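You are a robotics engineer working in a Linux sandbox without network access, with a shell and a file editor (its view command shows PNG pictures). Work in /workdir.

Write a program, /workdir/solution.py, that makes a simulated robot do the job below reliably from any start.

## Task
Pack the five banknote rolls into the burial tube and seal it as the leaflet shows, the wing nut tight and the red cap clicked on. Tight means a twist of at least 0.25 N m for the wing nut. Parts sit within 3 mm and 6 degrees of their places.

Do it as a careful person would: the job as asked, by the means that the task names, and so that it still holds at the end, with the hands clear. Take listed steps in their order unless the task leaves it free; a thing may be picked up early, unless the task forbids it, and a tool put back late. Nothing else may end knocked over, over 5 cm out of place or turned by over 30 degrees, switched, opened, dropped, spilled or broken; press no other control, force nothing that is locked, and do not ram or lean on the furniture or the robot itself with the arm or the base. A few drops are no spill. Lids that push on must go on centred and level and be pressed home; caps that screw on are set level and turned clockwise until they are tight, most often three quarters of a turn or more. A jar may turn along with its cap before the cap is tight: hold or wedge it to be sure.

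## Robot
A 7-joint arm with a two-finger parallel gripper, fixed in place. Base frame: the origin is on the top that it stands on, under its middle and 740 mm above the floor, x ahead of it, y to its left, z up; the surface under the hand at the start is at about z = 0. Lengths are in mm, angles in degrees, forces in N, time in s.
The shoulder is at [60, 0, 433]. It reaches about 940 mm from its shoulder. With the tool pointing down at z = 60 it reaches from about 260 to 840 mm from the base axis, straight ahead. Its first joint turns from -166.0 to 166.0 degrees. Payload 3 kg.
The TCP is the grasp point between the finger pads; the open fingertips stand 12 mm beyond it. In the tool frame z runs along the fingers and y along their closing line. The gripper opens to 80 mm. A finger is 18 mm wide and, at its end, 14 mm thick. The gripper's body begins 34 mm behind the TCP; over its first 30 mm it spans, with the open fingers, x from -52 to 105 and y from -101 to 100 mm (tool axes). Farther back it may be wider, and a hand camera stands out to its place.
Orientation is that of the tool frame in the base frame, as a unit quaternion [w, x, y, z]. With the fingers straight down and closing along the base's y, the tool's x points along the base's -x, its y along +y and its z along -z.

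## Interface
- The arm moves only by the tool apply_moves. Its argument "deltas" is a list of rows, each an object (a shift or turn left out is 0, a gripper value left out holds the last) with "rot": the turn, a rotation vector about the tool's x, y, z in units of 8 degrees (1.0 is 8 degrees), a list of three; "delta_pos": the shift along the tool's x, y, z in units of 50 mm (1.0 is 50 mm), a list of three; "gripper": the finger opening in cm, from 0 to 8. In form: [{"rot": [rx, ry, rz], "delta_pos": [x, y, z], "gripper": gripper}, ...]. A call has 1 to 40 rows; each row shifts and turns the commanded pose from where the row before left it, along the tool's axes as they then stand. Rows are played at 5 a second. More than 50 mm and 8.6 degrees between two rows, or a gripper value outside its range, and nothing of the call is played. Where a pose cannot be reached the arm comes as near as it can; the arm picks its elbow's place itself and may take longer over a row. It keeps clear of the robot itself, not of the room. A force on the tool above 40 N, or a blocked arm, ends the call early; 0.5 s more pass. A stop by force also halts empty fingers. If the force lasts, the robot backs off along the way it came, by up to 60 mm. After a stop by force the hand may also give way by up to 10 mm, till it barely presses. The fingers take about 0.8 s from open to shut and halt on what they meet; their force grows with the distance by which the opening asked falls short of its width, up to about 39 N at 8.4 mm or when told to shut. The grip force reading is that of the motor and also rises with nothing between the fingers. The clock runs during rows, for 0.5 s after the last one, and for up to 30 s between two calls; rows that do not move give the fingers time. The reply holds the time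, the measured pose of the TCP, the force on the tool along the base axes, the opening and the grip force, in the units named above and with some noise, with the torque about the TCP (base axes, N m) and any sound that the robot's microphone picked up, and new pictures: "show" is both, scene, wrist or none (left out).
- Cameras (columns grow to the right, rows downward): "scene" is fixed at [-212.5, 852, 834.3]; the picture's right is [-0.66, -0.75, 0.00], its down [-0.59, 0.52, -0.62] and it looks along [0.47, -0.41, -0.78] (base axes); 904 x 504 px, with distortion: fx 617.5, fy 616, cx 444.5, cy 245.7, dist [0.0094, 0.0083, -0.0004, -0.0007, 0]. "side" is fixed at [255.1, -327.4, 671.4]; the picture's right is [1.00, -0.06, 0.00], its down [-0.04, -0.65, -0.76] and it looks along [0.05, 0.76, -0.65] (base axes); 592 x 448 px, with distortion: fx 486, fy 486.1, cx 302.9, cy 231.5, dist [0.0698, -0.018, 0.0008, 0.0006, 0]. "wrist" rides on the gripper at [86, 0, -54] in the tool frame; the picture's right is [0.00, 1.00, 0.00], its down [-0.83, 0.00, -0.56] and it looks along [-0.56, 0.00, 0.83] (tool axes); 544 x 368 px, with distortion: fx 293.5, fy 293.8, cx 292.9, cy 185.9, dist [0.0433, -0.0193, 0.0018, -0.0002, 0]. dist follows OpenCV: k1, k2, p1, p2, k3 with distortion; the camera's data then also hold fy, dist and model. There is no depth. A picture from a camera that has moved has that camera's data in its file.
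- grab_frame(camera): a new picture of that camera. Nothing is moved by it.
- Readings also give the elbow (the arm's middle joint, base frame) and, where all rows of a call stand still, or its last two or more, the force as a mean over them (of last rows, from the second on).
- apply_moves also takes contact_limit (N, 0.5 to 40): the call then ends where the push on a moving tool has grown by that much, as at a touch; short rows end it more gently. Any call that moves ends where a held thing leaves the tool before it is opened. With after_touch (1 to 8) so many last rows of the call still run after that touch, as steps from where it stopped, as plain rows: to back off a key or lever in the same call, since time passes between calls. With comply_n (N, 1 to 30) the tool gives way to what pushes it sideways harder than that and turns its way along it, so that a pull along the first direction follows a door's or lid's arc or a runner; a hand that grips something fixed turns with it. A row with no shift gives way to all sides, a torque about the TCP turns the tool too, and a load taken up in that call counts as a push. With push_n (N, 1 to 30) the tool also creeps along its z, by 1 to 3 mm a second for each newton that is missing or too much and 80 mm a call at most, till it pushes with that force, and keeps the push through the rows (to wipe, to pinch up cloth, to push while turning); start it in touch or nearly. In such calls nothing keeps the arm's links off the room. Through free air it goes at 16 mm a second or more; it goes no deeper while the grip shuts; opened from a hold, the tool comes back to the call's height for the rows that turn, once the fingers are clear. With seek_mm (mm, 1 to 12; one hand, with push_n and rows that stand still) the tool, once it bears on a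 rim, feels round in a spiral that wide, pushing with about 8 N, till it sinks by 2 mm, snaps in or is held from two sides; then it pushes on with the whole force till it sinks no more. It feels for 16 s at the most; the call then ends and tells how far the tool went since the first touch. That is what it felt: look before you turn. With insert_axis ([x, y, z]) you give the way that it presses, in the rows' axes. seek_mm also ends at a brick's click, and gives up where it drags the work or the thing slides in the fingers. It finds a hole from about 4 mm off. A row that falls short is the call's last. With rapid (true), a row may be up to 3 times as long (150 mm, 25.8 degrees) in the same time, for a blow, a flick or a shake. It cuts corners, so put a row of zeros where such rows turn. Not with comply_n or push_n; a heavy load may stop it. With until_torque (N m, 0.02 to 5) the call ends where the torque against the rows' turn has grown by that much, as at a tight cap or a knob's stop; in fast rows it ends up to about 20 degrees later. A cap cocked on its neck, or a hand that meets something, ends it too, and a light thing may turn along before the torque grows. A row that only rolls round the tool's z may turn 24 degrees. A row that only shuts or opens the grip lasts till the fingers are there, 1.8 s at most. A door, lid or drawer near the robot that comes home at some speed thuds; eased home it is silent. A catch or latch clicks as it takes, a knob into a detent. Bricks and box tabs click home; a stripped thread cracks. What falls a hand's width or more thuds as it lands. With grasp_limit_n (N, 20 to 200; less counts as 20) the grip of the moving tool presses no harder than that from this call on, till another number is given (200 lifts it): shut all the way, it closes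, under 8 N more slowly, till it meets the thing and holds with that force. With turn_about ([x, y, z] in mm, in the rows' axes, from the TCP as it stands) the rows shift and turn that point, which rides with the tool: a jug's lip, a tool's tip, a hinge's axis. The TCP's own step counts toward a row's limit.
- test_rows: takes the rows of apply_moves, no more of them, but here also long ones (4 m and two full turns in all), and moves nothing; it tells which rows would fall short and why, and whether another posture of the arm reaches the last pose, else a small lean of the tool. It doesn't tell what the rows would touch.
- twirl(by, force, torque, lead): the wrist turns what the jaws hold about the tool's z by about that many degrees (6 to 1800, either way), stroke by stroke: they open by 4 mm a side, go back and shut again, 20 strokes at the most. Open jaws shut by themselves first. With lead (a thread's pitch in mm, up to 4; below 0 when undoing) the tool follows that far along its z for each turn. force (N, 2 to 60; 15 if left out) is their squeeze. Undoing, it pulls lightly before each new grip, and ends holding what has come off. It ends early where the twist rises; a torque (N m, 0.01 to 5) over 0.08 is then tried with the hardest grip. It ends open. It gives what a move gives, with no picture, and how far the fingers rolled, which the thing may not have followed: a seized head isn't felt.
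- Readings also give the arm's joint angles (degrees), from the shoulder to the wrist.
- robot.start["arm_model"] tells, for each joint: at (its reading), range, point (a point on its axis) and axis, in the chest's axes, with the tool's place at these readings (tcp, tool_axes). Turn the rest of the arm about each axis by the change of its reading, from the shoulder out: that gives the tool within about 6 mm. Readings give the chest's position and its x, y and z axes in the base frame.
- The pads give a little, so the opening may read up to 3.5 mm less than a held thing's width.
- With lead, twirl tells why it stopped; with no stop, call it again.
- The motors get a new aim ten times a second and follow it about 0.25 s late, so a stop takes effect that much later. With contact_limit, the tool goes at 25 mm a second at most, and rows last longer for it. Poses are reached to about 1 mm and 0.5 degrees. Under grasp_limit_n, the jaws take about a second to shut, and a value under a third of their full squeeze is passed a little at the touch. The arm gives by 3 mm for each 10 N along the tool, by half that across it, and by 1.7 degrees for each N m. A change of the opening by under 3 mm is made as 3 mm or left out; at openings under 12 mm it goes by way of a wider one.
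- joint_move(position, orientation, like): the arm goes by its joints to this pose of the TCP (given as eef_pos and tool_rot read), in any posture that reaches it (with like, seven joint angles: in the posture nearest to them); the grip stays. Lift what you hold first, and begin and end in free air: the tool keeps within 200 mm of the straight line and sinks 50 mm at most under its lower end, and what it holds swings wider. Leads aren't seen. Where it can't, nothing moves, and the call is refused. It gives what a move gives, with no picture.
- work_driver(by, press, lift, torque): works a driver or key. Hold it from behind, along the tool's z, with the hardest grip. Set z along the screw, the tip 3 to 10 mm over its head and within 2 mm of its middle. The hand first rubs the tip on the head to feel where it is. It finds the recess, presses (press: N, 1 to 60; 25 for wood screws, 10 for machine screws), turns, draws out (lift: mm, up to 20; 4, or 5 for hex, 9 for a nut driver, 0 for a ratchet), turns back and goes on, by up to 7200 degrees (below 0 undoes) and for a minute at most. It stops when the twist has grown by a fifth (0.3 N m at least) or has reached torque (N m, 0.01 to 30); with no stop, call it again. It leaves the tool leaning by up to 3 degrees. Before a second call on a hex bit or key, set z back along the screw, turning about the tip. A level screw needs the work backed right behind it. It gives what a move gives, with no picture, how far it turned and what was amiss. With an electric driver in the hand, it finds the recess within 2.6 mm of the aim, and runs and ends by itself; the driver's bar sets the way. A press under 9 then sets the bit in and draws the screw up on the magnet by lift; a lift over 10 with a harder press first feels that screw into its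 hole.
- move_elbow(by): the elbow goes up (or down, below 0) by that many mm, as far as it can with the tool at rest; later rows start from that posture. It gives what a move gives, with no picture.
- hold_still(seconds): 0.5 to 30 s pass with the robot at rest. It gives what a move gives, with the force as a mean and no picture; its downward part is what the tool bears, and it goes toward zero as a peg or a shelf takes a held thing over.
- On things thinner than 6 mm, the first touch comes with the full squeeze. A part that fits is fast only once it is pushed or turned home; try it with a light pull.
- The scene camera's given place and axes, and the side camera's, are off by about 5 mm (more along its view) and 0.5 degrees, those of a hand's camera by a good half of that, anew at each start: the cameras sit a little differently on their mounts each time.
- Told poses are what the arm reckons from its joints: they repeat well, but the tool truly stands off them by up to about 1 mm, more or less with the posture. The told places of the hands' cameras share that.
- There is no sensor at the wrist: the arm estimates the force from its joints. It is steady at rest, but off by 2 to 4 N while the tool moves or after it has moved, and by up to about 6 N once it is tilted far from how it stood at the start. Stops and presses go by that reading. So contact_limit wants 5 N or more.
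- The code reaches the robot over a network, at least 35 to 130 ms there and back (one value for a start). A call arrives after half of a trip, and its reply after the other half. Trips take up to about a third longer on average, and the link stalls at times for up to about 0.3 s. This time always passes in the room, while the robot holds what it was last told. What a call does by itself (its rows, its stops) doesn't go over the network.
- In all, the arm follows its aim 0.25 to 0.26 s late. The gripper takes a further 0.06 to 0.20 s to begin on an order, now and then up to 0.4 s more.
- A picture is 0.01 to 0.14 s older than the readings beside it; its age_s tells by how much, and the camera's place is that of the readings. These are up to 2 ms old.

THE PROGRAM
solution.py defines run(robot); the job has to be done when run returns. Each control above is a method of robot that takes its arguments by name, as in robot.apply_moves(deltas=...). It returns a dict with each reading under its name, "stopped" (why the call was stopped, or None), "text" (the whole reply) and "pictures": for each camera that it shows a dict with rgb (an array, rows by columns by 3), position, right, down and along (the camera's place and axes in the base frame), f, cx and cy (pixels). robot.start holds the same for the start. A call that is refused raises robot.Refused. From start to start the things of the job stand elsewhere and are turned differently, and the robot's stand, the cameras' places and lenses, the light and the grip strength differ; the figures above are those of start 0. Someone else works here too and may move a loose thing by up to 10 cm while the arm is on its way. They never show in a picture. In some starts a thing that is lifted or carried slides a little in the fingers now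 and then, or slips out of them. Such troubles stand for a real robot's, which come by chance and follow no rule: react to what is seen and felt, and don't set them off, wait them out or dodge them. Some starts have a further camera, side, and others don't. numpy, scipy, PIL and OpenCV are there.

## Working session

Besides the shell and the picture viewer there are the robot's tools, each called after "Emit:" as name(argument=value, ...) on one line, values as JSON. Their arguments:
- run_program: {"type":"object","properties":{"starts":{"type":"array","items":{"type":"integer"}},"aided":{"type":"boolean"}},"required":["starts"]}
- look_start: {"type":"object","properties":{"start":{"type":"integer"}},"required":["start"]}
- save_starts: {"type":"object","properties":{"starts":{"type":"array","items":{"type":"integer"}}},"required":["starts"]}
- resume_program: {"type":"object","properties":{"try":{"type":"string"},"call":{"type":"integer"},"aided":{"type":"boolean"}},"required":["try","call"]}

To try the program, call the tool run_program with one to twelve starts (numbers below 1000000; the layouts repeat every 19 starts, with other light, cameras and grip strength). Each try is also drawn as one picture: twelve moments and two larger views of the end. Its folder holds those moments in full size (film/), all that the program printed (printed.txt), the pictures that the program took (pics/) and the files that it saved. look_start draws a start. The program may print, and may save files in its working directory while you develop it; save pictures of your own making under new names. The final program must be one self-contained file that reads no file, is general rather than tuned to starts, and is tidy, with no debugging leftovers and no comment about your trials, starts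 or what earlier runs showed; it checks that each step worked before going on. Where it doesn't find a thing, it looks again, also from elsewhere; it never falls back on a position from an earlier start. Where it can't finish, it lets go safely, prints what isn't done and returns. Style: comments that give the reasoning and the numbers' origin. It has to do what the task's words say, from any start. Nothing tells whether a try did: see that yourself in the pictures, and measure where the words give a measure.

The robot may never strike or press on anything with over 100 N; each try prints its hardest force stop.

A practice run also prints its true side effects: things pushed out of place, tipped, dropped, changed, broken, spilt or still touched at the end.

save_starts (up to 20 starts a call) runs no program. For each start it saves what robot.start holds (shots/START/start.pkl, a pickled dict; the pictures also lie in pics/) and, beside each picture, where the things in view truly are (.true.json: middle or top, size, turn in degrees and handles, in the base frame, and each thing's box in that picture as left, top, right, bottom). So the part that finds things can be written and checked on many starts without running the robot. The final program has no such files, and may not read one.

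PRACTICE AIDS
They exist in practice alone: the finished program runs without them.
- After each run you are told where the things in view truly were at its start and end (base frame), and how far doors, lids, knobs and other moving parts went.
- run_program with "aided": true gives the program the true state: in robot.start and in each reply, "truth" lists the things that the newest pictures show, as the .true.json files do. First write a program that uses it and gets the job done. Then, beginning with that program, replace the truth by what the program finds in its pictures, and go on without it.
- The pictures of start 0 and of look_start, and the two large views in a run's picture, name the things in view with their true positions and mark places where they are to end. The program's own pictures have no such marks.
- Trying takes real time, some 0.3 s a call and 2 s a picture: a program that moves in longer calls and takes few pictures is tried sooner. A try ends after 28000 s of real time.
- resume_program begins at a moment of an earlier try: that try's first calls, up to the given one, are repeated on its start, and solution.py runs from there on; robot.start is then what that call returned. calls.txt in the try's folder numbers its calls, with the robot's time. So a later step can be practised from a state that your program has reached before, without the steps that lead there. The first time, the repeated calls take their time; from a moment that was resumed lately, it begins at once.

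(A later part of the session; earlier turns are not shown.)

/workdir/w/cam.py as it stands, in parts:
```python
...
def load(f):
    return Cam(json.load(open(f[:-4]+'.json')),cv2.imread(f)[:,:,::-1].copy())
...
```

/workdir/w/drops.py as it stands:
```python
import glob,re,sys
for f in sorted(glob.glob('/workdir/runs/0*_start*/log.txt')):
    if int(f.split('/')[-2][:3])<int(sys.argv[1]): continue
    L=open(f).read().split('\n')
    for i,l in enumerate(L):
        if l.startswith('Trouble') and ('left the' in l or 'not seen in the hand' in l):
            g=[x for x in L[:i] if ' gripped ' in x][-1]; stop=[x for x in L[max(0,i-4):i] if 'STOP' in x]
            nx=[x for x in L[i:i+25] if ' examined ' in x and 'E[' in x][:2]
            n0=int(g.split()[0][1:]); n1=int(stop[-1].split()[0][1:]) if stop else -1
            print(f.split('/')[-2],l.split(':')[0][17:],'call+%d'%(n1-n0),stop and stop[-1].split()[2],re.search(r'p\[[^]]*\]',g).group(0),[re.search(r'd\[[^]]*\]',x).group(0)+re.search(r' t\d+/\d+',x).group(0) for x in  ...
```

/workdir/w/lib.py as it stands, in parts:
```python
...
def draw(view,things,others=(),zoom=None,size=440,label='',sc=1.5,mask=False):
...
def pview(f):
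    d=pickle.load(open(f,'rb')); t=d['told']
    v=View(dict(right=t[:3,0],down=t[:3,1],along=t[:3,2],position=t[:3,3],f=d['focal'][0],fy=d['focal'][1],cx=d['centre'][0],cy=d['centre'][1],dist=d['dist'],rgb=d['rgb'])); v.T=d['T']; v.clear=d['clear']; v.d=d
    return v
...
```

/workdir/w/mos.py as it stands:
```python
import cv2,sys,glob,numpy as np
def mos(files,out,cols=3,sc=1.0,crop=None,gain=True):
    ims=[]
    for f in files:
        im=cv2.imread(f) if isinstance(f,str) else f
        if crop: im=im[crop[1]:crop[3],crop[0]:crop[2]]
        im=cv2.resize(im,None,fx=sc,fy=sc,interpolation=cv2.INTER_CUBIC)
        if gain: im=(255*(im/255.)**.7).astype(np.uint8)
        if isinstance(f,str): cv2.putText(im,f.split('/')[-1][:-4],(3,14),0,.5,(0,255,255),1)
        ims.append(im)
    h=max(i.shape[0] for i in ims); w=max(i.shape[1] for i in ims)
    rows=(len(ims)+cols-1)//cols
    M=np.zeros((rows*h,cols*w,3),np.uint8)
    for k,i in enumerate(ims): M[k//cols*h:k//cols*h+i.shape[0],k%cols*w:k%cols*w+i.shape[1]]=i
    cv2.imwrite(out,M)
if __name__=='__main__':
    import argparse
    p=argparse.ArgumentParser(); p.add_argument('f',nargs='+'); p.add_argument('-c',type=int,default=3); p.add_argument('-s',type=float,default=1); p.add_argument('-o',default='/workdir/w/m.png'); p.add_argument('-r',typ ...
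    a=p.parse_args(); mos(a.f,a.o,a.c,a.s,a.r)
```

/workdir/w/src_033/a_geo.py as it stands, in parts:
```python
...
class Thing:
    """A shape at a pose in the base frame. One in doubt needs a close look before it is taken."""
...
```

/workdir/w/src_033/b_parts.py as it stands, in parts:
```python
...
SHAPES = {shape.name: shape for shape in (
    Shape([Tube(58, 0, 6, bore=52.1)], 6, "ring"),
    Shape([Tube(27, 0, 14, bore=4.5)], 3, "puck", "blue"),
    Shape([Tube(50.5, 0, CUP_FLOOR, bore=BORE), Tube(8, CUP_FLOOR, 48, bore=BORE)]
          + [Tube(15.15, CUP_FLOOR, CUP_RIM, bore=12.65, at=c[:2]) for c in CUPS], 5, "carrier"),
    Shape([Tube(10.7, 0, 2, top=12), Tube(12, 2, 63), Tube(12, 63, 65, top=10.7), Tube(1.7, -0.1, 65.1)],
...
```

```bash
cd /workdir && cat src/a_geo.py src/d_eye.py
```

```text
"""Pack five banknote rolls into the burial tube and seal it, in the leaflet's order:
seal ring, drying puck, roll carrier, rolls, pipe, lid, washer, wing nut, red cap.

Every part is a small solid model. The models are fitted to the edges in the hand camera's
pictures, and the same models keep the hand and the arm clear of things. Sizes of parts and of
the hand were measured in close pictures. Units: mm, degrees, N; poses are 4 x 4 matrices.

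Four kinds of numbers recur:
- A slack (three shifts, three turns) says how far a thing may be off before it is fitted. It
  follows from what is known of it: a part on the board can only slide and turn, for example.
- Reaches are the pixels within which an edge is sought, from wide to narrow. The first covers the
  slack; the last, 1.5, is about the blur of a picture.
- Costs weigh one choice against another. A point stands for about 5 degrees of joint motion.
- Speeds (mm/s) are 60 to 200 in free air, 25 near things, and 6 to 12 where contact is expected:
  the arm stops 0.25 s late, and 12 mm/s keeps that within 3 mm, or 10 N.
"""
import itertools
import re
from functools import cached_property, lru_cache, partial

import cv2
import numpy as np
from scipy.spatial import ConvexHull
from scipy.spatial.transform import Rotation

X, Z = np.eye(3)[::2]
inv, norm = np.linalg.inv, np.linalg.norm


class Trouble(Exception):
    """A step did not work as planned; it may be tried again after a new look."""


# ---------------------------------------------------------------------------------------------
# Poses

def pose(rotation=np.eye(3), place=(0, 0, 0)):
    T = np.eye(4)
    T[:3, :3], T[:3, 3] = rotation, place
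    return T


def shift(vector):
    return pose(place=vector)


def turn(vector):
    """The pose of a rotation vector in degrees."""
    return pose(Rotation.from_rotvec(vector, degrees=True).as_matrix())


def spin(axis, angle):
    """Rotation matrices about a coordinate axis (0, 1 or 2), for any array of angles."""
    c, s = np.cos(np.radians(angle)), np.sin(np.radians(angle))
    i, j = (axis + 1) % 3, (axis + 2) % 3
    R = np.zeros(np.shape(angle) + (3, 3))
    R[..., axis, axis], R[..., i, i], R[..., j, j], R[..., j, i], R[..., i, j] = 1, c, c, s, -s
    return R


def put(T, points):
    """Points carried by a pose, or by each of an array of poses."""
    points = np.asarray(points, float)
    if T.ndim == 2:
        return points @ T[:3, :3].T + T[:3, 3]
    return points @ np.swapaxes(T[..., :3, :3], -1, -2) + T[..., None, :3, 3]


def unit(v):
    return v / (norm(v, axis=-1, keepdims=True) + 1e-9)


def wrap(angle, period=360):
    return (angle + period / 2) % period - period / 2


def heading_of(v):
    return np.degrees(np.arctan2(v[1], v[0]))


def tilt_of(T):
    return np.degrees(np.arccos(np.clip(T[2, 2], -1, 1)))


def twist(A, B):
    """The rotation vector from pose A to pose B, in A's axes."""
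    return Rotation.from_matrix(A[:3, :3].T @ B[:3, :3]).as_rotvec(degrees=True)


def swing(a, b):
    """The shortest turn that takes direction a to direction b."""
    axis = np.cross(a, b)
    return turn(unit(axis) * np.degrees(np.arctan2(norm(axis), np.dot(a, b))))


def about(point, T):
    """The motion T made about a point instead of the origin."""
    return shift(point) @ T @ shift(-np.asarray(point))


def raised(T, height):
    return shift(Z * height) @ T


def between(A, B, stride, sweep):
    """Poses after A up to B, no more than stride mm and sweep degrees apart."""
    way, bend = B[:3, 3] - A[:3, 3], twist(A, B)
    count = max(1, int(np.ceil(max(norm(way) / stride, norm(bend) / sweep) - 1e-6)))
    return [shift(way * k / count) @ A @ turn(bend * k / count) for k in range(1, count + 1)]


def stance(heading, lean=0.0):
    """A tool pose with the fingers down. The hand camera looks toward the heading; with lean
    above 0 the hand leans that way, which lifts the camera's side."""
    return pose(spin(2, heading) @ spin(1, lean) @ np.diag([-1.0, 1.0, -1.0]))


# ---------------------------------------------------------------------------------------------
# Solids

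def line_points(a, b, pitch):
    """Points along a line, short of its ends, with their tangents."""
    a, b = np.asarray(a, float), np.asarray(b, float)
    count = max(1, int(norm(b - a) / pitch))
    return a + np.outer((np.arange(count) + 0.5) / count, b - a), np.tile(unit(b - a), (count, 1))


class Tube:
    """A rod, ring or cone along z: radius below (and on top), from z0 to z1, with a bore."""

    def __init__(self, radius, z0, z1, bore=0.0, top=None, at=(0.0, 0.0)):
        self.radius, self.z0, self.z1, self.bore, self.at = radius, z0, z1, bore, np.array(at)
        self.slope = 0.0 if top is None else (top - radius) / (z1 - z0)

    def radius_at(self, z):
        return self.radius + self.slope * (z - self.z0)

    def distance(self, P):
        rho, z = np.hypot(P[..., 0] - self.at[0], P[..., 1] - self.at[1]), P[..., 2]
        side = rho - (self.radius_at(np.clip(z, self.z0, self.z1)) if self.slope else self.radius)
        if self.bore:
            side = np.maximum(side, self.bore - rho)
        end = np.maximum(self.z0 - z, z - self.z1)
        return np.where((side > 0) & (end > 0), np.hypot(side, end), np.maximum(side, end))

    def blocks(self, P, D, grow):
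        """Whether the lines from P to P + D pass through the solid, grown by so much."""
        p, d = P[:, :2] - self.at, D[:, :2]
        a, b = (d * d).sum(1) + 1e-9, (p * d).sum(1)
        radius = min(self.radius, self.radius_at(self.z1)) + grow
        half = np.sqrt(np.maximum(b * b - a * ((p * p).sum(1) - radius ** 2), 0))
        ends = (np.array([[self.z0 - grow], [self.z1 + grow]]) - P[:, 2]) / (D[:, 2] + 1e-9)
        first = np.maximum(np.maximum((-b - half) / a, ends.min(0)), 0)
        last = np.minimum(np.minimum((-b + half) / a, ends.max(0)), 1)
        widest = np.maximum(norm(p + d * first[:, None], axis=1), norm(p + d * last[:, None], axis=1))
        return (first < last) & (widest > (self.bore and self.bore - grow))

    def creases(self, pitch):
        for z in (self.z0, self.z1):
            for r in filter(None, (self.radius_at(z), self.bore)):
                a = np.linspace(0, 2 * np.pi, max(12, int(2 * np.pi * r / pitch)), endpoint=False)
                out = np.c_[np.cos(a), np.sin(a), 0 * a]
                yield np.r_[self.at, z] + r * out, np.cross(Z, out)

    def limbs(self, eye, pitch):
        """The two lines where the round side turns away from the eye."""
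        off = eye[:2] - self.at
        cosine = self.radius_at(eye[2]) / (norm(off) + 1e-9)
        if abs(cosine) < 1:
            for a in np.arctan2(off[1], off[0]) + np.arccos(cosine) * np.array([1, -1]):
                out = np.array([np.cos(a), np.sin(a)])
                ends = [np.r_[self.at + out * self.radius_at(z), z] for z in (self.z0, self.z1)]
                yield line_points(*ends, pitch)


class Block:
    """The convex solid round some corners. Its distance errs on the near side."""

    def __init__(self, corners):
        self.corners = np.array(corners, float)
        self.planes = np.unique(ConvexHull(self.corners).equations.round(4) + 0.0, axis=0)

    def distance(self, P):
        flat = self.planes[:, :3] @ P.reshape(-1, 3).T + self.planes[:, 3:]
        return flat.max(0).reshape(P.shape[:-1])

    def blocks(self, P, D, grow):
        outside, rate = self.planes[:, :3] @ P.T + self.planes[:, 3:] - grow, self.planes[:, :3] @ D.T + 1e-9
        meets = -outside / rate
        return np.where(rate < 0, meets, 0).max(0, initial=0) < np.where(rate > 0, meets, 1).min(0, initial=1)

    def creases(self, pitch):
        on = np.abs(self.corners @ self.planes[:, :3].T + self.planes[:, 3]) < 0.1
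        for i, j in itertools.combinations(range(len(on)), 2):
            if (on[i] & on[j]).sum() >= 2:
                yield line_points(self.corners[i], self.corners[j], pitch)

    def limbs(self, eye, pitch):
        return ()


def box(xs, ys, zs):
    return Block(list(itertools.product(xs, ys, zs)))


def prism(outline, ys):
    """An outline of (x, z) points drawn out along y."""
    return Block([(x, y, z) for x, z in outline for y in ys])


def rectangle(half_x, half_y, z, x=0.0, y=0.0):
    corners = [(x + i * half_x, y + j * half_y, z) for i, j in ((1, 1), (-1, 1), (-1, -1), (1, -1))]
    return list(zip(corners, corners[1:] + corners[:1]))


def joined(pieces):
    return tuple(np.concatenate(column) for column in zip(*pieces))


class Shape:
    """Solids that move as one. pitch is the spacing of their edge points, tint their colour;
    lines, if given, are the only edges that pictures are searched for. Above the height dome,
    edges are rounded off and show only against the background."""

    def __init__(self, solids, pitch=50.0, name=None, tint=None, lines=None, dome=np.inf):
        self.solids, self.pitch, self.name, self.tint, self.dome = solids, pitch, name, tint, dome
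        self.skin, tangents = joined(piece for s in solids for piece in s.creases(pitch))
        self.drawn = lines is not None
        self.edges = (joined(line_points(a, b, pitch) for a, b in lines) if self.drawn
                      else (self.skin, tangents))
        extent = np.concatenate([self.skin] + [s.corners for s in solids if isinstance(s, Block)])
        self.low, self.high = extent.min(0), extent.max(0)
        self.middle = (self.low + self.high) / 2
        self.radius = norm(extent - self.middle, axis=1).max()

    def distance(self, P):
        return np.min([s.distance(P) for s in self.solids], axis=0)

    def blocks(self, P, eye, grow=-0.15):
        return np.any([s.blocks(P, eye - P, grow) for s in self.solids], axis=0)

    def outline(self, eye):
        """The edge points and tangents that an eye (in the shape's frame) can see."""
        if self.drawn:
            return self.edges
        P, T = joined([self.edges] + [p for s in self.solids for p in s.limbs(eye, self.pitch)])
        keep = ~self.blocks(P, eye) & (norm(np.cross(unit(eye - P), T), axis=1) > 0.3)
        soft = P[:, 2] > self.dome
        if soft.any():
            keep[soft] &= ~self.blocks(P[soft], 2 * P[soft] - eye)
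        return P[keep], T[keep]


class Thing:
    """A shape at a pose in the base frame. One in doubt needs a close look before it is taken."""

    def __init__(self, shape, T, doubt=False):
        self.shape, self.T, self.name, self.doubt = shape, T, shape.name, doubt

    def moved(self, motion):
        return Thing(self.shape, motion @ self.T)

    @property
    def middle(self):
        return put(self.T, self.shape.middle)

    @cached_property
    def skin(self):
        return put(self.T, self.shape.skin)

    @cached_property
    def bounds(self):
        corners = put(self.T, list(itertools.product(*zip(self.shape.low, self.shape.high))))
        return corners.min(0), corners.max(0)


def gap(points, things, radii=0.0, far=40.0):
    """For each set of points (the last axis but one), the least distance to any of the things.
    Gaps wider than far are of no interest."""
    least = np.full(points.shape[:-1], far) + radii
    flat, out = points.reshape(-1, 3), least.reshape(-1)
    slack = far + np.max(radii)
    low, high = flat.min(0) - slack, flat.max(0) + slack
    for thing in things:
        shape = thing.shape
        if (thing.bounds[0] > high).any() or (thing.bounds[1] < low).any():
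            continue
        local = thing.T[:3, :3].T @ flat.T - (thing.T[:3, 3] @ thing.T[:3, :3])[:, None]
        near = np.flatnonzero(((local > shape.low[:, None] - slack)
                               & (local < shape.high[:, None] + slack)).all(0))
        if len(near):
            out[near] = np.minimum(out[near], shape.distance(local[:, near].T))
    return (least - radii).min(-1)


def hidden(points, eye, things, grow=-0.15):
    """Which points lie behind any of the things, as seen from the eye."""
    out, rays = np.zeros(len(points), bool), unit(points - eye)
    for thing in things:
        passes = norm(np.cross(rays, thing.middle - eye), axis=1)
        near = np.flatnonzero(passes < thing.shape.radius + grow + 1)
        if len(near):
            back = inv(thing.T)
            out[near] |= thing.shape.blocks(put(back, points[near]), put(back, eye), grow)
    return out


# ---------------------------------------------------------------------------------------------
# Pictures

def sample(image, uv, method=cv2.INTER_LINEAR):
    """An image's values at any array of pixel places."""
    flat = uv.reshape(-1, 2).astype(np.float32)
    rows = np.resize(flat, (len(flat) // 1024 + 1, 1024, 2))       # remap wants a 2-D map
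    out = cv2.remap(image, rows, None, method, borderMode=cv2.BORDER_REPLICATE)
    return out.reshape((-1,) + image.shape[2:])[:len(flat)].reshape(uv.shape[:-1] + image.shape[2:])


def blur(image, sigma):
    return cv2.GaussianBlur(image, (0, 0), sigma)


class View:
    """A picture with its camera. T is the camera's pose: the told one, corrected by mount."""

    def __init__(self, picture, mount=np.eye(4)):
        u, _, v = np.linalg.svd(np.array([picture[k] for k in ("right", "down", "along")], float).T)
        self.told = pose(u @ v, picture["position"])
        self.T = self.told @ mount
        self.focal = np.array([picture["f"], picture.get("fy", picture["f"])])
        self.centre = np.array([picture["cx"], picture["cy"]])
        self.dist = np.array(picture.get("dist", np.zeros(5)), float)
        self.rgb = np.asarray(picture["rgb"], np.float32)
        self.size = np.array(self.rgb.shape[1::-1])
        self.clear = np.pad(np.ones(self.size[::-1] - 6, np.uint8), 3)

    @property
    def eye(self):
        return self.T[:3, 3]

    def pixels(self, P):
        """Pixel places of points; those behind the camera land outside the picture."""
        C = (P - self.eye) @ self.T[:3, :3]
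        depth = np.maximum(C[..., 2], 1e-3)
        x, y = C[..., 0] / depth, C[..., 1] / depth
        k1, k2, p1, p2, k3 = self.dist
        r = np.minimum(x * x + y * y, 1.6)      # beyond the corners the lens formula folds back
        g = 1 + r * (k1 + r * (k2 + r * k3)) + 2 * np.clip(p1 * y + p2 * x, -0.1, 0.1)
        return np.stack([x * g + p2 * r, y * g + p1 * r], -1) * self.focal + self.centre

    def sees(self, uv, mask=None):
        u, v = np.moveaxis(np.clip(uv + 0.5, 0, self.size - 1).astype(int), -1, 0)
        return (self.clear if mask is None else mask)[v, u] > 0

    def ground(self, uv, z):
        """Where the rays of pixels meet the level z; far away if they don't."""
        if not len(uv):
            return np.zeros((0, 3))
        bent = ((uv - self.centre) / self.focal).reshape(-1, 1, 2)
        flat = cv2.undistortPoints(bent, np.eye(3), self.dist)[:, 0]
        rays = np.c_[flat, np.ones(len(flat))] @ self.T[:3, :3].T
        return self.eye + rays * ((z - self.eye[2]) / np.minimum(rays[:, 2:], -1e-3))

    def without(self, bodies, margin):
        """The mask of clear pixels, less the outlines of these sets of points and a margin."""
        mask = self.clear.copy()
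        for points in bodies:
            points = points[(points - self.eye) @ self.T[:3, 2] > 5]
            if len(points):
                hull = cv2.convexHull(self.pixels(points).clip(-3000, 3000).round().astype(np.int32))
                cv2.fillConvexPoly(mask, hull, 0)
                cv2.polylines(mask, [hull], True, 0, 2 * margin)
        return mask

    @cached_property
    def smooth(self):
        """The picture with its grain eased, scaled so that steps count alike in light and shade."""
        return blur(self.rgb, 0.7) / np.sqrt(blur(self.rgb.mean(2), 12) + 10)[..., None]

    @cached_property
    def slopes(self):
        """Each pixel's edge as a complex number: its strength, in units of the grain, and twice the
        angle of its normal, so that light-on-dark and dark-on-light are the same."""
        g = cv2.Sobel(self.smooth, -1, 1, 0) + 1j * cv2.Sobel(self.smooth, -1, 0, 1)
        doubled = (g * g).sum(2)
        strength = np.sqrt(np.abs(doubled)) + 1e-6
        return doubled / strength / max(np.median(strength), 0.5)

    @cached_property
    def grain(self):
        return max(np.median(norm(self.smooth[:, 1:] - self.smooth[:, :-1], axis=2)), 0.1)

    def field(self, sigma):
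        """The edges levelled to 0..1 against their neighbourhood and spread by sigma pixels."""
        strength = np.abs(self.slopes).astype(np.float32)
        level = self.slopes / (np.maximum(cv2.dilate(strength, np.ones((3, 3))), strength) + 3)
        return blur(np.dstack([level.real, level.imag]).astype(np.float32), sigma) * max(1, 0.9 * sigma)

    @cached_property
    def fields(self):
        return {"fine": self.field(0.4), "coarse": self.field(1.6)}

    @cached_property
    def edgels(self):
        """The pixels on the crests of edges, and the edges' directions there."""
        strength = np.abs(self.slopes).astype(np.float32)
        v, u = np.nonzero((strength > 4) & (self.clear > 0))
        uv, half = np.c_[u, v].astype(float), np.angle(self.slopes[v, u]) / 2
        normal = np.c_[np.cos(half), np.sin(half)]
        crest = strength[v, u] >= np.maximum(sample(strength, uv + normal), sample(strength, uv - normal))
        return uv[crest], normal[crest] @ [[0, 1], [-1, 0]]

    @cached_property
    def tints(self):
        """Masks of the kit's colours, from log(red / green) and log(blue / green) after the
        picture's own greys are set to 0. The bounds lie halfway from grey to each colour."""
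        log = np.log(blur(self.rgb, 0.9) + 4)
        a, b = log[..., 0] - log[..., 1], log[..., 2] - log[..., 1]
        grey = np.hypot(a + 0.05, b + 0.15) < 0.17      # the room's light is a little yellow
        if grey.mean() > 0.03:
            a, b = a - np.median(a[grey]), b - np.median(b[grey])
        lit = self.rgb.max(2) > 25
        red = (a > 0.5) & (b > -0.35 * a)
        masks = {"green": (blur(a, 1.2) < -0.13) & (b < 0), "blue": (a < -0.1) & (b > 0.18),
                 "orange": (a > 0.16) & (b < 0.03) & ~red, "red": red}
        return {name: (mask & lit).astype(np.float32) for name, mask in masks.items()}

    def likeness(self, P, T, grade):
        """How well the picture's edges run along a model's (about 0 by chance, up to 1): as a plain
        mean, and as the geometric mean of the best and the worst direction, in which one straight
        line alone counts for nothing. P and T may hold many poses of the model."""
        uv = self.pixels(P)
        dx, dy = np.moveaxis(unit(self.pixels(P + T * 0.2) - uv), -1, 0)
        edge = sample(self.fields[grade], uv)
        agreement = self.sees(uv) * (edge[..., 0] * (dy * dy - dx * dx) - 2 * edge[..., 1] * dx * dy)

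        def determinant(w, floor):
            xx, yy, xy = ((w * a * b).sum(-1) for a, b in ((dx, dx), (dy, dy), (dx, dy)))
            return (xx + floor) * (yy + floor) - xy ** 2

        mean = agreement.mean(-1)
        return mean, (mean > 0) * np.sqrt(np.maximum(determinant(agreement, 0), 0) / determinant(1, 0.5))

    def outline(self, thing, others):
        """The thing's edge points and tangents that this picture can show, and their share of all."""
        P, T = thing.shape.outline(put(inv(thing.T), self.eye))
        P, T = put(thing.T, P), T @ thing.T[:3, :3].T
        keep = self.sees(self.pixels(P))
        keep[keep] = ~hidden(P[keep], self.eye, others)
        return P[keep], T[keep], keep.mean()

    def sightings(self, thing, others, reach):
        """For the thing's edge points: the point, how many pixels its image moves across the edge
        for each mm along the base axes, and how far off (up to reach) the picture's edge is."""
        P, T, _ = self.outline(thing, others)
        uv, side = self.pixels(P), unit(np.cross(P - self.eye, T))
        along = unit(self.pixels(P + T * 0.1) - uv)
        across = along @ [[0, 1], [-1, 0]]
        gain = side * ((self.pixels(P + side * 0.1) - uv) * across).sum(1, keepdims=True) / 0.1
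        s = np.arange(-reach - 1, reach + 1.01, 0.5)
        line = uv[:, None] + across[:, None] * s[:, None]
        profile = sum(sample(self.smooth, line + k * along[:, None], cv2.INTER_CUBIC)
                      for k in (-1.3, 0, 1.3)) / 3      # three lines side by side, against the grain
        step = norm(profile[:, 2:] - profile[:, :-2], axis=2)
        before, here, after, s = step[:, :-2], step[:, 1:-1], step[:, 2:], s[2:-2]
        merit = here * (here >= before) * (here >= after) * np.exp(-0.85 * (s / reach) ** 2)
        best = np.arange(len(P)), merit.argmax(1)
        before, here, after = before[best], here[best], after[best]
        offset = s[best[1]] + 0.25 * (before - after) / np.minimum(before - 2 * here + after, -1e-6)
        found = (merit[best] > 0) & (here > 1.6 * self.grain)
        return P[found], gain[found], offset[found]


def motion(x, centre):
    """A small shift and turn (six numbers) about a centre."""
    return shift(x[:3]) @ about(centre, turn(x[3:]))


def levers(P, gain, centre):
    """Pixels of offset for each of the six numbers of a motion about the centre."""
    return np.c_[gain, np.radians(np.cross(P - centre, gain))]


def robust_step(J, offsets, reach, so_far):
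    """The step that best explains the offsets, in units of each unknown's expected size. Stray
    edges are weighted down; errors of neighbouring points are alike, so each counts as 0.7 px."""
    step = np.zeros(J.shape[1])
    for _ in range(4):
        weights = 2 / (1 + ((offsets - J @ step) / (reach / 4)) ** 2)
        stiffness = J.T @ (J * weights[:, None]) + np.eye(len(step))
        step = np.linalg.solve(stiffness, J.T @ (weights * offsets) - so_far)
    return step


def correction(things, views, others, slack, reaches=(5, 3.5, 2.5, 2, 1.5), axes=np.eye(3)):
    """The motion that brings things, moved as one, onto their edges in the views. slack is how
    far the first of them may be off: three shifts and three turns, along the given axes."""
    basis, total, moved = np.kron(np.eye(2), axes) * slack, np.zeros(6), np.eye(4)
    for reach in reaches:
        now = [thing.moved(moved) for thing in things]
        P, gain, offsets = joined(view.sightings(thing, others + [t for t in now if t is not thing], reach)
                                  for view in views for thing in now)
        step = robust_step(levers(P, gain, now[0].middle) @ basis, offsets, reach, total)
        total += step
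        moved = motion(basis @ step, now[0].middle) @ moved
    return moved


def fit(thing, *arguments, **options):
    return thing.moved(correction([thing], *arguments, **options))


def evidence(thing, views, others):
    """The likeness of the thing's visible edges, and how many whole sights that rests on."""
    total = sights = 0.0
    for view in views:
        P, T, share = view.outline(thing, others)
        if len(P):
            total, sights = total + share * view.likeness(P, T, "fine")[1], sights + share
    return total / (sights + 0.1), sights
```

```bash
cd /workdir && sed -n '/^def headroom/,$p' src/c_arm.py; sed -n 1,75p src/c_arm.py; cat w/tr.py; nproc; df -h /workdir | tail -1
```

```text
def headroom(q):
    """Degrees left to each joint. The elbow's lower end is the straight arm, at 27 degrees."""
    low = np.maximum(RANGES[:, 0], [-999, -999, -999, 27, -999, -999, -999])
    return np.minimum(q - low, RANGES[:, 1] - q)


def postures(T):
    """All postures that reach a tool pose, found in closed form for each angle of the last joint:
    that fixes the wrist's middle, whose distance gives the elbow, and so on inward."""
    q7 = np.arange(*RANGES[6], 1.5)
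    F6 = T[:3, :3] @ spin(2, -q7)
    wrist = T[:3, 3] - F6 @ LINKS[6] - SHOULDER
    upper, lower = LINKS[2] + LINKS[3], LINKS[4]
    cosine = ((wrist ** 2).sum(1) - upper @ upper - lower @ lower) / (2 * norm(upper) * norm(lower))
    found = []
    with np.errstate(invalid="ignore"):
        q4 = np.degrees(np.arccos(cosine) + np.arccos(unit(upper) @ unit(lower)))
        in4, in6 = spin(1, -q4) @ upper + lower, np.einsum("nji,nj->ni", F6, wrist)
        roll = np.degrees(np.arcsin(-in6[:, 1] / in4[:, 0]))
        for q5 in (roll, wrap(180 - roll)):
            q6 = np.arctan2(in4[:, 0] * np.cos(np.radians(q5)), in4[:, 2]) - np.arctan2(in6[:, 0], in6[:, 2])
            q6 = wrap(np.degrees(q6) - RANGES[5].mean()) + RANGES[5].mean()
            F3 = F6 @ spin(1, -q6) @ spin(2, -q5) @ spin(1, -q4)
            for s in (1, -1):
                shoulder = np.degrees([np.arctan2(s * F3[:, 1, 2], s * F3[:, 0, 2]),
                                       s * np.arccos(F3[:, 2, 2]),
                                       np.arctan2(s * F3[:, 2, 1], -s * F3[:, 2, 0])])
                found.append(np.c_[shoulder.T, q4, q5, q6, q7])
        found = np.concatenate(found)
        return found[(headroom(found) > 3).all(1)]


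def follow(q, path):
    """The postures that rows along a path lead to: the arm takes the least joint motion."""
    trail = [q]
    scale = np.array([0.003] * 3 + [1.0] * 3)      # brings mm and radians to a like size
    for T in path:
        for _ in range(2):
            F = frames(q)
            axes = np.where((np.arange(7) % 2)[:, None], F[..., :3, 1], F[..., :3, 2])
            tool = F[:, 6]
            J = np.concatenate([np.cross(axes, tool[:, None, :3, 3] - F[..., :3, 3]), axes], -1) * scale
            bend = np.cross(tool[:, :3, :3], T[:3, :3], axis=-2).sum(-1) / 2
            error = np.c_[T[:3, 3] - tool[:, :3, 3], bend] * scale
            weights = np.linalg.solve(np.swapaxes(J, 1, 2) @ J + 1e-5 * np.eye(6), error[..., None])
            q = q + np.degrees(J @ weights)[..., 0]
        trail.append(q)
    return np.stack(trail, 1)


def arm_gap(q, things):
    """The least gap of the arm's links to the things and to the robot itself."""
    F = frames(q)[..., BALLS[:, 0].astype(int), :, :]
    P, r = np.einsum("...ij,...j->...i", F[..., :3, :3], BALLS[:, 1:4]) + F[..., :3, 3], BALLS[:, 4]
    links, outer = slice(4, HAND.start), slice(WRIST.start, None)
    least = np.minimum(gap(P[..., links, :], things, r[links]), gap(P[..., outer, :], [TRUNK], r[outer]))
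    for a, b in ((UPPER_ARM, outer), (FOREARM, HAND)):
        apart = norm(P[..., a, None, :] - P[..., None, b, :], axis=-1) - r[a, None] - r[b]
        least = np.minimum(least, apart.min((-1, -2)))
    return least


def strain(q):
    """How awkward a posture is: joints near their ends, the elbow or wrist swung out."""
    return (0.25 * (np.clip(16 - headroom(q), 0, None) ** 2).sum(-1)
            + 0.25 * np.abs(q[..., 2]) + 0.15 * np.abs(q[..., 4]) + np.clip(np.abs(q[..., 4]) - 110, 0, None))


def journey(a, b):
    """The effort of a joint move, in degrees; the last joint alone does little harm."""
    return norm((b - a) * [1, 1, 1, 1, 0.8, 0.8, 0.5], axis=-1)


ARM_MARGIN = 10.0       # the balls are generous, so the true gap is wider


def best_posture(path, things, near, spare=3.0):
    """The cost and the postures along a path of tool poses, or None where the arm can't make it
    with spare degrees left to each joint. The path begins at its tightest pose; rows retrace it
    the same way in both directions."""
    q = postures(path[0])
    if not len(q):
        return None
    q = q[np.argsort(strain(q) + 0.2 * journey(near, q))]
    _, first = np.unique((q / 14).round(), axis=0, return_index=True)
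    steps = [T for A, B in zip(path, path[1:]) for T in between(A, B, 20, 10)]
    trails = follow(q[np.sort(first)[:40]], steps)
    arrives = norm(frames(trails[:, -1])[:, 6, :3, 3] - path[-1][:3, 3], axis=1) < 1
    trails = trails[arrives & (headroom(trails).min((1, 2)) > spare)]
    if not len(trails):
        return None
    clear = arm_gap(trails, things).min(1)
    cost = strain(trails).max(1) + 0.2 * journey(near, trails[:, -1]) + 2 * np.clip(25 - clear, 0, None)
    cost[clear < ARM_MARGIN] = np.inf
    best = cost.argmin()
    return (cost[best], trails[best]) if np.isfinite(cost[best]) else None


def route(start, goal, things, points):
    """Postures to pass so that joint moves from start to goal keep the arm and the points (the
    hand and its load, in the tool frame) clear: straight, or by way of postures out of a cloud
    that lies above the straight way. Branches grow through the cloud from both ends till they meet."""
    def room(q):
        # With the margin of 22 mm, the 8 keep the hand outside the 26 that the robot insists on.
        tool = put(frames(q)[..., 6, :, :], points)
        return np.min([gap(tool, things), gap(tool, [TRUNK]) - 8, arm_gap(q, things) + 12], axis=0)

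    margin = min(22.0, room(np.array([start, goal])).min() - 2)

    def free(a, b):
        way = np.linspace(a, b, int(np.abs(b - a).max() / 2.5) + 2)
        return all(room(part).min() >= margin for part in (way[::6], way))

    if free(start, goal):
        return [goal]
    cloud = np.concatenate([follow(q[None], between(T, raised(T, 280), 20, 10))[0, 2::3]
                            for q in np.linspace(start, goal, 5) for T in [frames(q)[6]]])
    random, trees = np.random.default_rng(0), ([[start]], [[goal]])

    def length(way):        # each stop costs time too
        return journey(np.array(way[:-1]), np.array(way[1:])).sum() + 25 * len(way)

    for spread in (0, 12, 25, 40, 60, 60):
        stops = random.normal(np.repeat(cloud, 3, axis=0), spread) if spread else cloud
        stops = stops[(headroom(stops).min(1) > 4) & (room(stops) > margin)]
        for tree, q in itertools.product(trees, stops):
            nearest = min(tree, key=lambda branch: journey(branch[-1], q))
            for branch in (tree[0], nearest):
                if free(branch[-1], q):
                    tree.append(branch + [q])
                    break
        pairs = sorted(itertools.product(*trees), key=lambda pair: journey(pair[0][-1], pair[1][-1]))[:150]
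        for out, back in sorted(pairs, key=lambda pair: length(pair[0] + pair[1][::-1])):
            if free(out[-1], back[-1]):
                return out[1:] + back[::-1][np.array_equal(out[-1], back[-1]):]
    raise Trouble("no clear way for the arm")


def straight_legs(a, b):
    """A joint move in legs that joint_move takes as they are: it allows 200 mm of bulge and
    50 mm of sag."""
    P = frames(np.linspace(a, b, 15))[:, 6, :3, 3]
    bulge = norm(P - np.linspace(P[0], P[-1], 15), axis=1).max()
    if bulge < 150 and P[:, 2].min() > min(P[0, 2], P[-1, 2]) - 30:
        return [b]
    return straight_legs(a, (a + b) / 2) + straight_legs((a + b) / 2, b)


class Arm:
    """The robot's controls in the base frame. Rows count from the commanded pose, kept in aim."""

    def __init__(self, robot):
        self.robot, self.clicked = robot, False
        self.note(robot.start)
        self.aim = self.tool

    def note(self, reply):
        w, x, y, z = reply["tool_rot"]
        self.reply, self.width = reply, reply["width"]
        self.tool = pose(Rotation.from_quat([x, y, z, w]).as_matrix(), reply["eef_pos"])
        self.q = np.array(reply["joint angles"])
        self.clicked |= bool(re.search("heard: .*(snap|click)", reply.get("text", "")))
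        return reply

    def astray(self):
        """Poses are reached to 1 mm and 0.5 degrees; more means a load or a lost aim."""
        return norm(self.tool[:3, 3] - self.aim[:3, 3]) > 1.6 or norm(twist(self.tool, self.aim)) > 0.9

    def move(self, *targets, speed=200.0, sweep=8.0, opening=None, rest=0, loaded=False, **options):
        """Straight lines through the targets at speed mm/s; a target may be a pair (pose, speed).
        Returns why the call was stopped, or None. Unless loaded, a lost aim is taken anew."""
        if not loaded and self.astray():
            self.aim = self.tool
        path = [self.aim]
        for target in targets:
            T, pace = target if isinstance(target, tuple) else (target, speed)
            path += between(path[-1], T, pace / 5, sweep)
        # Rows are played at 5 a second, 40 to a call, in units of 8 degrees, 50 mm and 1 cm.
        rows = [{"rot": (twist(A, B) / 8).round(6).tolist(),
                 "delta_pos": (put(inv(A), B[:3, 3]) / 50).round(6).tolist()}
                for A, B in zip(path, path[1:])] + [{} for _ in range(rest)]
        if opening is not None:
            rows[0]["gripper"] = float(np.clip(opening, 0, 80)) / 10
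        show = options.pop("show", None)
        for first in range(0, len(rows), 40):
            extra = {"show": show} if show and first + 40 >= len(rows) else {}
            reply = self.note(self.robot.apply_moves(deltas=rows[first:first + 40], **options, **extra))
            if reply["stopped"]:
                self.aim = self.tool
                return reply["stopped"]
        self.aim = path[-1]
        return None

    def glide(self, *targets, **options):
        """A move through free air, which has to arrive."""
        stopped = self.move(*targets, **options)
        if stopped or norm(self.tool[:3, 3] - self.aim[:3, 3]) > 5:
            raise Trouble(f"the hand did not arrive ({stopped})")

    def grip(self, opening, **options):
        self.move(opening=opening, rest=1, loaded=True, **options)

    def travel(self, goal, things, points):
        """Go to a posture by the joints, round the things."""
        for stop in route(self.q, goal, things, points):
            for q in straight_legs(self.q, stop):
                self.leg(q)

    def leg(self, q, halvings=3):
        """One joint move. A refused one is made in halves, and a refused short one by rows."""
        T = frames(q)[6]
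        x, y, z, w = Rotation.from_matrix(T[:3, :3]).as_quat().tolist()
        try:
            self.note(self.robot.joint_move(position=T[:3, 3].tolist(), orientation=[w, x, y, z],
                                            like=q.tolist()))
        except self.robot.Refused:
            if not halvings:
                return self.glide(T)
            self.leg((self.q + q) / 2, halvings - 1)
            return self.leg(q, halvings - 1)
        self.aim = self.tool if self.reply["stopped"] else T
        if self.reply["stopped"]:
            raise Trouble(f"the arm was stopped on its way ({self.reply['stopped']})")

# ---------------------------------------------------------------------------------------------
# The robot's body. Lengths and ranges are those of robot.start["arm_model"] with all joints at 0;
# the joints turn about z and y by turns.

SHOULDER = np.array([60.0, 0.0, 433.0])
LINKS = np.array([[0, 0, 0], [0, 0, 0], [0, 0, 316], [82.5, 0, 0], [-82.5, 0, 384], [0, 0, 0],
                  [-88, 0, 207]], float)
RANGES = np.array([[-164, 164], [-99, 99], [-164, 164], [6, 174], [-164, 164], [-33, 179],
                   [-209, 119]], float)

# The stand: plate, column and camera mast. Then the arm's own foot.
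STAND = Thing(Shape([box((-210, 153), (-130, 215), (66, 101)), Tube(95, 0, 70),
                     Tube(38, 100, 1500, at=(-160, 170))], 40), np.eye(4))
TRUNK = Thing(Shape([Tube(76, 100, 250, at=(60, 0)), box((-100, 60), (-95, 95), (100, 235)),
                     Tube(66, 250, 400, at=(60, 0))]), np.eye(4))

# Balls that cover the links: (joint, x, y, z, radius) in the frame behind that joint.
BALLS = np.array([
    (0, 0, -68, 0, 60), (0, 0, 0, 0, 62), (0, 0, 68, 0, 60), (0, 0, -35, -65, 60),
    (1, 0, 35, 65, 60), (1, 0, 0, 135, 60), (2, 0, 0, -110, 60), (2, 25, 20, -55, 60),
    (3, 0, 58, 0, 56), (3, 0, 0, 0, 58), (3, 0, -58, 0, 56), (3, -50, -25, 50, 60),
    (4, 0, 0, -275, 60), (4, 0, 10, -220, 60), (4, 0, 48, -175, 48), (4, 0, 75, -130, 42),
    (4, 0, 85, -90, 42), (4, 0, 85, -48, 46), (4, 0, 80, 0, 53), (4, 0, 35, 0, 55),
    (5, 0, -8, 0, 53), (5, -45, 0, 0, 52), (5, -88, 0, -40, 49), (5, -88, 0, -5, 49),
    (5, -88, 0, 35, 48), (6, 0, 0, -135, 49), (6, 16, -62, -124, 29), (6, -16, -62, -124, 29),
    (6, 0, 62, -113, 16), (6, 0, 90, -113, 16),
    (6, 0, -72, -68, 42), (6, 0, 0, -68, 42), (6, 0, 72, -68, 42), (6, 92, 0, -66, 24),
    (6, -38, 0, -62, 26), (6, 0, 45, -10, 24), (6, 0, -45, -10, 24)], float)
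UPPER_ARM, FOREARM, WRIST, HAND = slice(0, 8), slice(8, 17), slice(17, 30), slice(30, None)


def lattice(block, pitch):
    """Points all over a block of eight corners that are listed as by box()."""
    c = block.corners.reshape(2, 2, 2, 3)
    counts = [int(np.ceil(norm(np.diff(c, axis=k), axis=-1).max() / pitch)) + 1 for k in range(3)]
    weights = [np.c_[np.linspace(1, 0, n), np.linspace(0, 1, n)] for n in counts]
    outer = np.ones(counts, bool)
    outer[1:-1, 1:-1, 1:-1] = False
    return np.einsum("ia,jb,kc,abcd->ijkd", *weights, c)[outer]


def fingers(opening):
    """Tip, slanting shank and root of both fingers, in the tool frame."""
    pieces = [((-9, 9), [(0, 12), (0, -3.5), (14, 12), (14, -3.5)]),
              ((-10, 10), [(6, -3.5), (15, -24), (15.5, -3.5), (31, -24)]),
              ((-10.5, 10.5), [(12, -24), (12, -34), (31, -24), (31, -34)])]
    return [Block([(x, side * (opening / 2 + out), z) for x in xs for out, z in outline])
            for side in (1, -1) for xs, outline in pieces]


# The palm, the box on its back, the camera and its stalk.
HAND_BODY = np.concatenate([lattice(block, 7.5) for block in (
    Block([(s * x, y, z) for s in (-1, 1) for y in (-101, 101) for x, z in ((19, -34), (27, -104))]),
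    box((-52, -24), (-16, 16), (-82, -42)),
    prism([(73, -64), (99, -47), (86, -86), (112, -68)], (-14, 14)),
    prism([(24, -102), (24, -87), (84, -81), (78, -68)], (-6, 6)))])


@lru_cache(maxsize=None)
def finger_points(opening):
    return np.concatenate([lattice(block, 5.0) for block in fingers(opening)])


def hand_points(opening):
    return np.concatenate([HAND_BODY, finger_points(round(opening * 2) / 2)])


def frames(q):
    """The poses behind the seven joints, the last being the tool's; q may hold many postures."""
    q = np.asarray(q, float)
    out = np.zeros(q.shape + (4, 4))
    place, R = SHOULDER, np.eye(3)
    for i in range(7):
        place, R = place + R @ LINKS[i], R @ spin(1 if i % 2 else 2, q[..., i])
        out[..., i, :3, :3], out[..., i, :3, 3], out[..., i, 3, 3] = R, place, 1
import json,pickle,sys,numpy as np
def truth(s):
    T=[]
    for c in ('scene','side','wrist'):
        try: L=json.load(open(f'/workdir/shots/{s}/pics/000_{c}.true.json'))['things']
        except FileNotFoundError: continue
        for t in L:
            if not any(u['name']==t['name'] and u['centre']==t['centre'] for u in T): T.append(t)
    return T
def start(s): return pickle.load(open(f'/workdir/shots/{s}/start.pkl','rb'))
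if __name__=='__main__':
  for s in range(19):
    T=truth(s); d=start(s)
    print('==',s,d['eef_pos'],d['tool_rot'],d['chest position'],[ (c,np.round(p['position']).tolist()) for c,p in d['pictures'].items() if c!='wrist'])
    print('; '.join(f"{t['name'].split()[-1]}{[int(x) for x in t['centre']]} y{int(t['yaw'])}"+(f" t{t['tilt']}" if t['tilt'] else '') for t in sorted(T,key=lambda t:t['name'].split()[-1])))
2
/dev/vda        252G   12G   70G  14% /
```

```bash
cd /workdir && python3 w/drops.py 0 | cut -c1-170; ls runs | tr '\n' ' ' | cut -c1-100; ls runs/025*/ | head -20
```

```text
017_start24 roll call+3 joint_move: p[ 602.7 -131.4   16.4] ['d[0. 0. 0.] t90/90']
017_start30 roll call+3 joint_move: p[245.2 416.2  17.9] ['d[-0.3  0.1  0. ] t90/90']
019_start58 roll call+2 joint_move: p[-109.4 -380.8   25.7] ['d[ 1.5 -1.5 -0. ] t90/90']
019_start58 nut call+1 apply_moves: p[ -25.4 -498.9   28.1] ['d[ 0.2  6.5 -0. ] t0/0']
019_start58 cap call+2 joint_move: p[ -58.  -572.    17.9] ['d[0. 0. 0.] t90/90']
019_start60 washer call+1 apply_moves: p[ 292.5 -296.9   23.9] ['d[-0.1  2.2 -0. ] t0/0']
019_start67 ring call+1 apply_moves: p[424.3 -46.3  26.6] ['d[1.6 1.  5.7] t0/0']
019_start68 roll call+2 joint_move: p[245.6 420.4  15.6] ['d[ 0.1  0.  -0. ] t90/90']
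019_start68 lid call+1 apply_moves: p[ 242.6 -177.8   41. ] ['d[ 0.9 -1.4 -0.2] t0/0']
019_start69 carrier call+1 apply_moves: p[243.7 171.4  52.6] ['d[ 1.9 -1.1 -0.1] t0/0']
019_start75 carrier call+1 apply_moves: p[243.  171.2  53.5] ['d[ 1.   0.1 -0.1] t0/0']
019_start75 roll call+1 apply_moves: p[305.8 422.5  16.6] ['d[-0.2  0.1  0. ] t90/90']
019_start75 washer call+2 joint_move: p[ 421.1 -338.6   24. ] ['d[  0.8 -12.7  -0.1] t0/0']
020_start77 roll call+1 apply_moves: p[-111.2 -372.9   33.6] ['d[  9.  -16.1  20.6] t0/0']
020_start80 roll call+1 apply_moves: p[319.3 298.6  69.4] ['d[-51.7  38.6  -0. ] t90/90']
020_start80 roll call+1 apply_moves: p[122.1 431.8  16. ] ['d[113.2 -34.1  -0. ] t90/90']
020_start80 lid call+1 apply_moves: p[ 243.2 -176.4   40.9] ['d[ 2.  -1.9 -0.3] t0/0']
020_start83 roll call+1 apply_moves: p[423.1 725.4  69. ] ['d[-0.2  0.2 -0. ] t90/90']
023_start100 roll call+2 joint_move: p[ -31.1 -410.2   68.4] ['d[-24.7  -3.   -0. ] t0/0']
023_start102 washer call+1 apply_moves: p[385.9  42.4  20.5] ['d[-1.3 21.3  1. ] t0/180']
023_start111 roll call+2 joint_move: p[468.7 233.3  68.6] ['d[ 0.1 -1.9 -0. ] t90/90']
023_start96 roll call+1 apply_moves: p[ 586.6 -194.1   15.9] ['d[ 1.4 -1.2  0. ] t90/90']
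025_start83 roll call+1 apply_moves: p[416.6 195.1 114.9] ['d[-0.1  0.   0. ] t90/90']
002_start4 003_start4 004_start4 005_start4 006_start3 006_start5 006_start7 007_start1 007_start16 
calls.txt
film.png
log.txt
p212_ends.pkl
p212_examined.pkl
p215_ends.pkl
p215_examined.pkl
p218_relocated.pkl
p220_relocated.pkl
p229_ends.pkl
p229_examined.pkl
p231_ends.pkl
p231_examined.pkl
p233_examined.pkl
p235_examined.pkl
p237_relocated.pkl
p239_relocated.pkl
p246_inhand.pkl
p253_inhand.pkl
p259_ends.pkl
```

```bash
cd /workdir && grep -n "washer" runs/023_start102/log.txt | cut -c1-150; cd w && python3 -c "
from lib import *
ims=[]
for f in sorted(glob.glob('/workdir/runs/023_start102/p*.pkl')):
    d=pickle.load(open(f,'rb'))
    if d['name']=='washer':
        v=pview(f); t=Thing(SHAPES['washer'],d['found']); ims.append(draw(v,[],zoom=t,size=240,label=f.split('/')[-1][:-4]))
mos(ims,'m.png',6,gain=False)
"
```

```text
181:#239 480s examined washer d[ 0.5 -0.1 -2.3] r[ -2.2   5.2 -11.2] E[ 0.2 -0.6 -1.4] t28/29 merit=0.55
182:#242 486s examined washer d[-0.  -0.1 -0.1] r[-0.8  4.8 -9.3] E[-0.4 -0.5  0.7] t29/29 merit=0.43
183:#244 495s examined washer d[ 0.   0.  -0.2] r[-0.9  4.7 -8.2] E[-0.3 -0.4  0.7] t29/29 merit=0.46
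184:#244 495s plan washer p[416.1  46.8 147.5] w79.7 g0.1 F[-0.1  0.  -1.3] take=27.62 leave=15.14 lean=10 w=30.0
185:#246 503s relocated washer d[0.3 0.  0.2] r[-0.3  1.6 -0.9] E[-0.1 -0.4  0.9] t29/29 merit=0.63 sights=1.0
186:#248 505s relocated washer d[ 0.1  0.4 -0.7] r[ 1.6 -1.5  0.5] E[ 0.  -0.   0.2] t30/29 merit=0.58 sights=1.0
189:Trouble with the washer: the hand did not arrive (stopped in row 8: the held thing left the tool; the commanded pose is now the measured one).
190:#256 519s examined washer d[-1.5 21.   1. ] r[-23.5  25.  -93.3] E[-0.2 -0.3 -0.5] t0/180 merit=0.47
191:#258 523s examined washer d[-1.3 21.3  1. ] r[-24.8  22.6 -84.7] E[-0.   0.  -0.5] t0/180 merit=0.49
192:#258 523s plan washer p[392.   38.9 147.7] w0.0 g26.3 F[-0.7 -0.7 -2.3] take=15.11 leave=11.11 lean=-10 w=30.0
193:#260 534s relocated washer d[-0.5  0.3 -0. ] r[-0.  -0.  -6.8] E[-0.6  0.3 -0.5] t0/180 merit=0.52 sights=1.0
194:#262 536s relocated washer d[ 0.  -0.1 -0. ] r[ 0.   0.  -0.3] E[-0.5  0.2 -0.5] t0/180 merit=0.53 sights=1.0
196:#268 546s in hand washer d[-0.4 -0.1 -0.3] r[-0.4  0.2 -0. ] E[-0.7 -0.5 -0.2] t1/180 merit=0.45
198:#270 549s in hand washer d[0.2 0.2 0.3] r[ 0.1 -0.1 -0. ] E[-0.9 -0.4  0.2] t0/180 merit=0.4
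202:#275 558s placed washer d[-0.7  0.2  0.5] r[-0.3  0.2  0. ] E[-0.1 -0.4 -0.5] t0/180 merit=0.36 sights=0.85 free=0.38 dz=0.18 tilt=0.99
203:== washer at call 275
```

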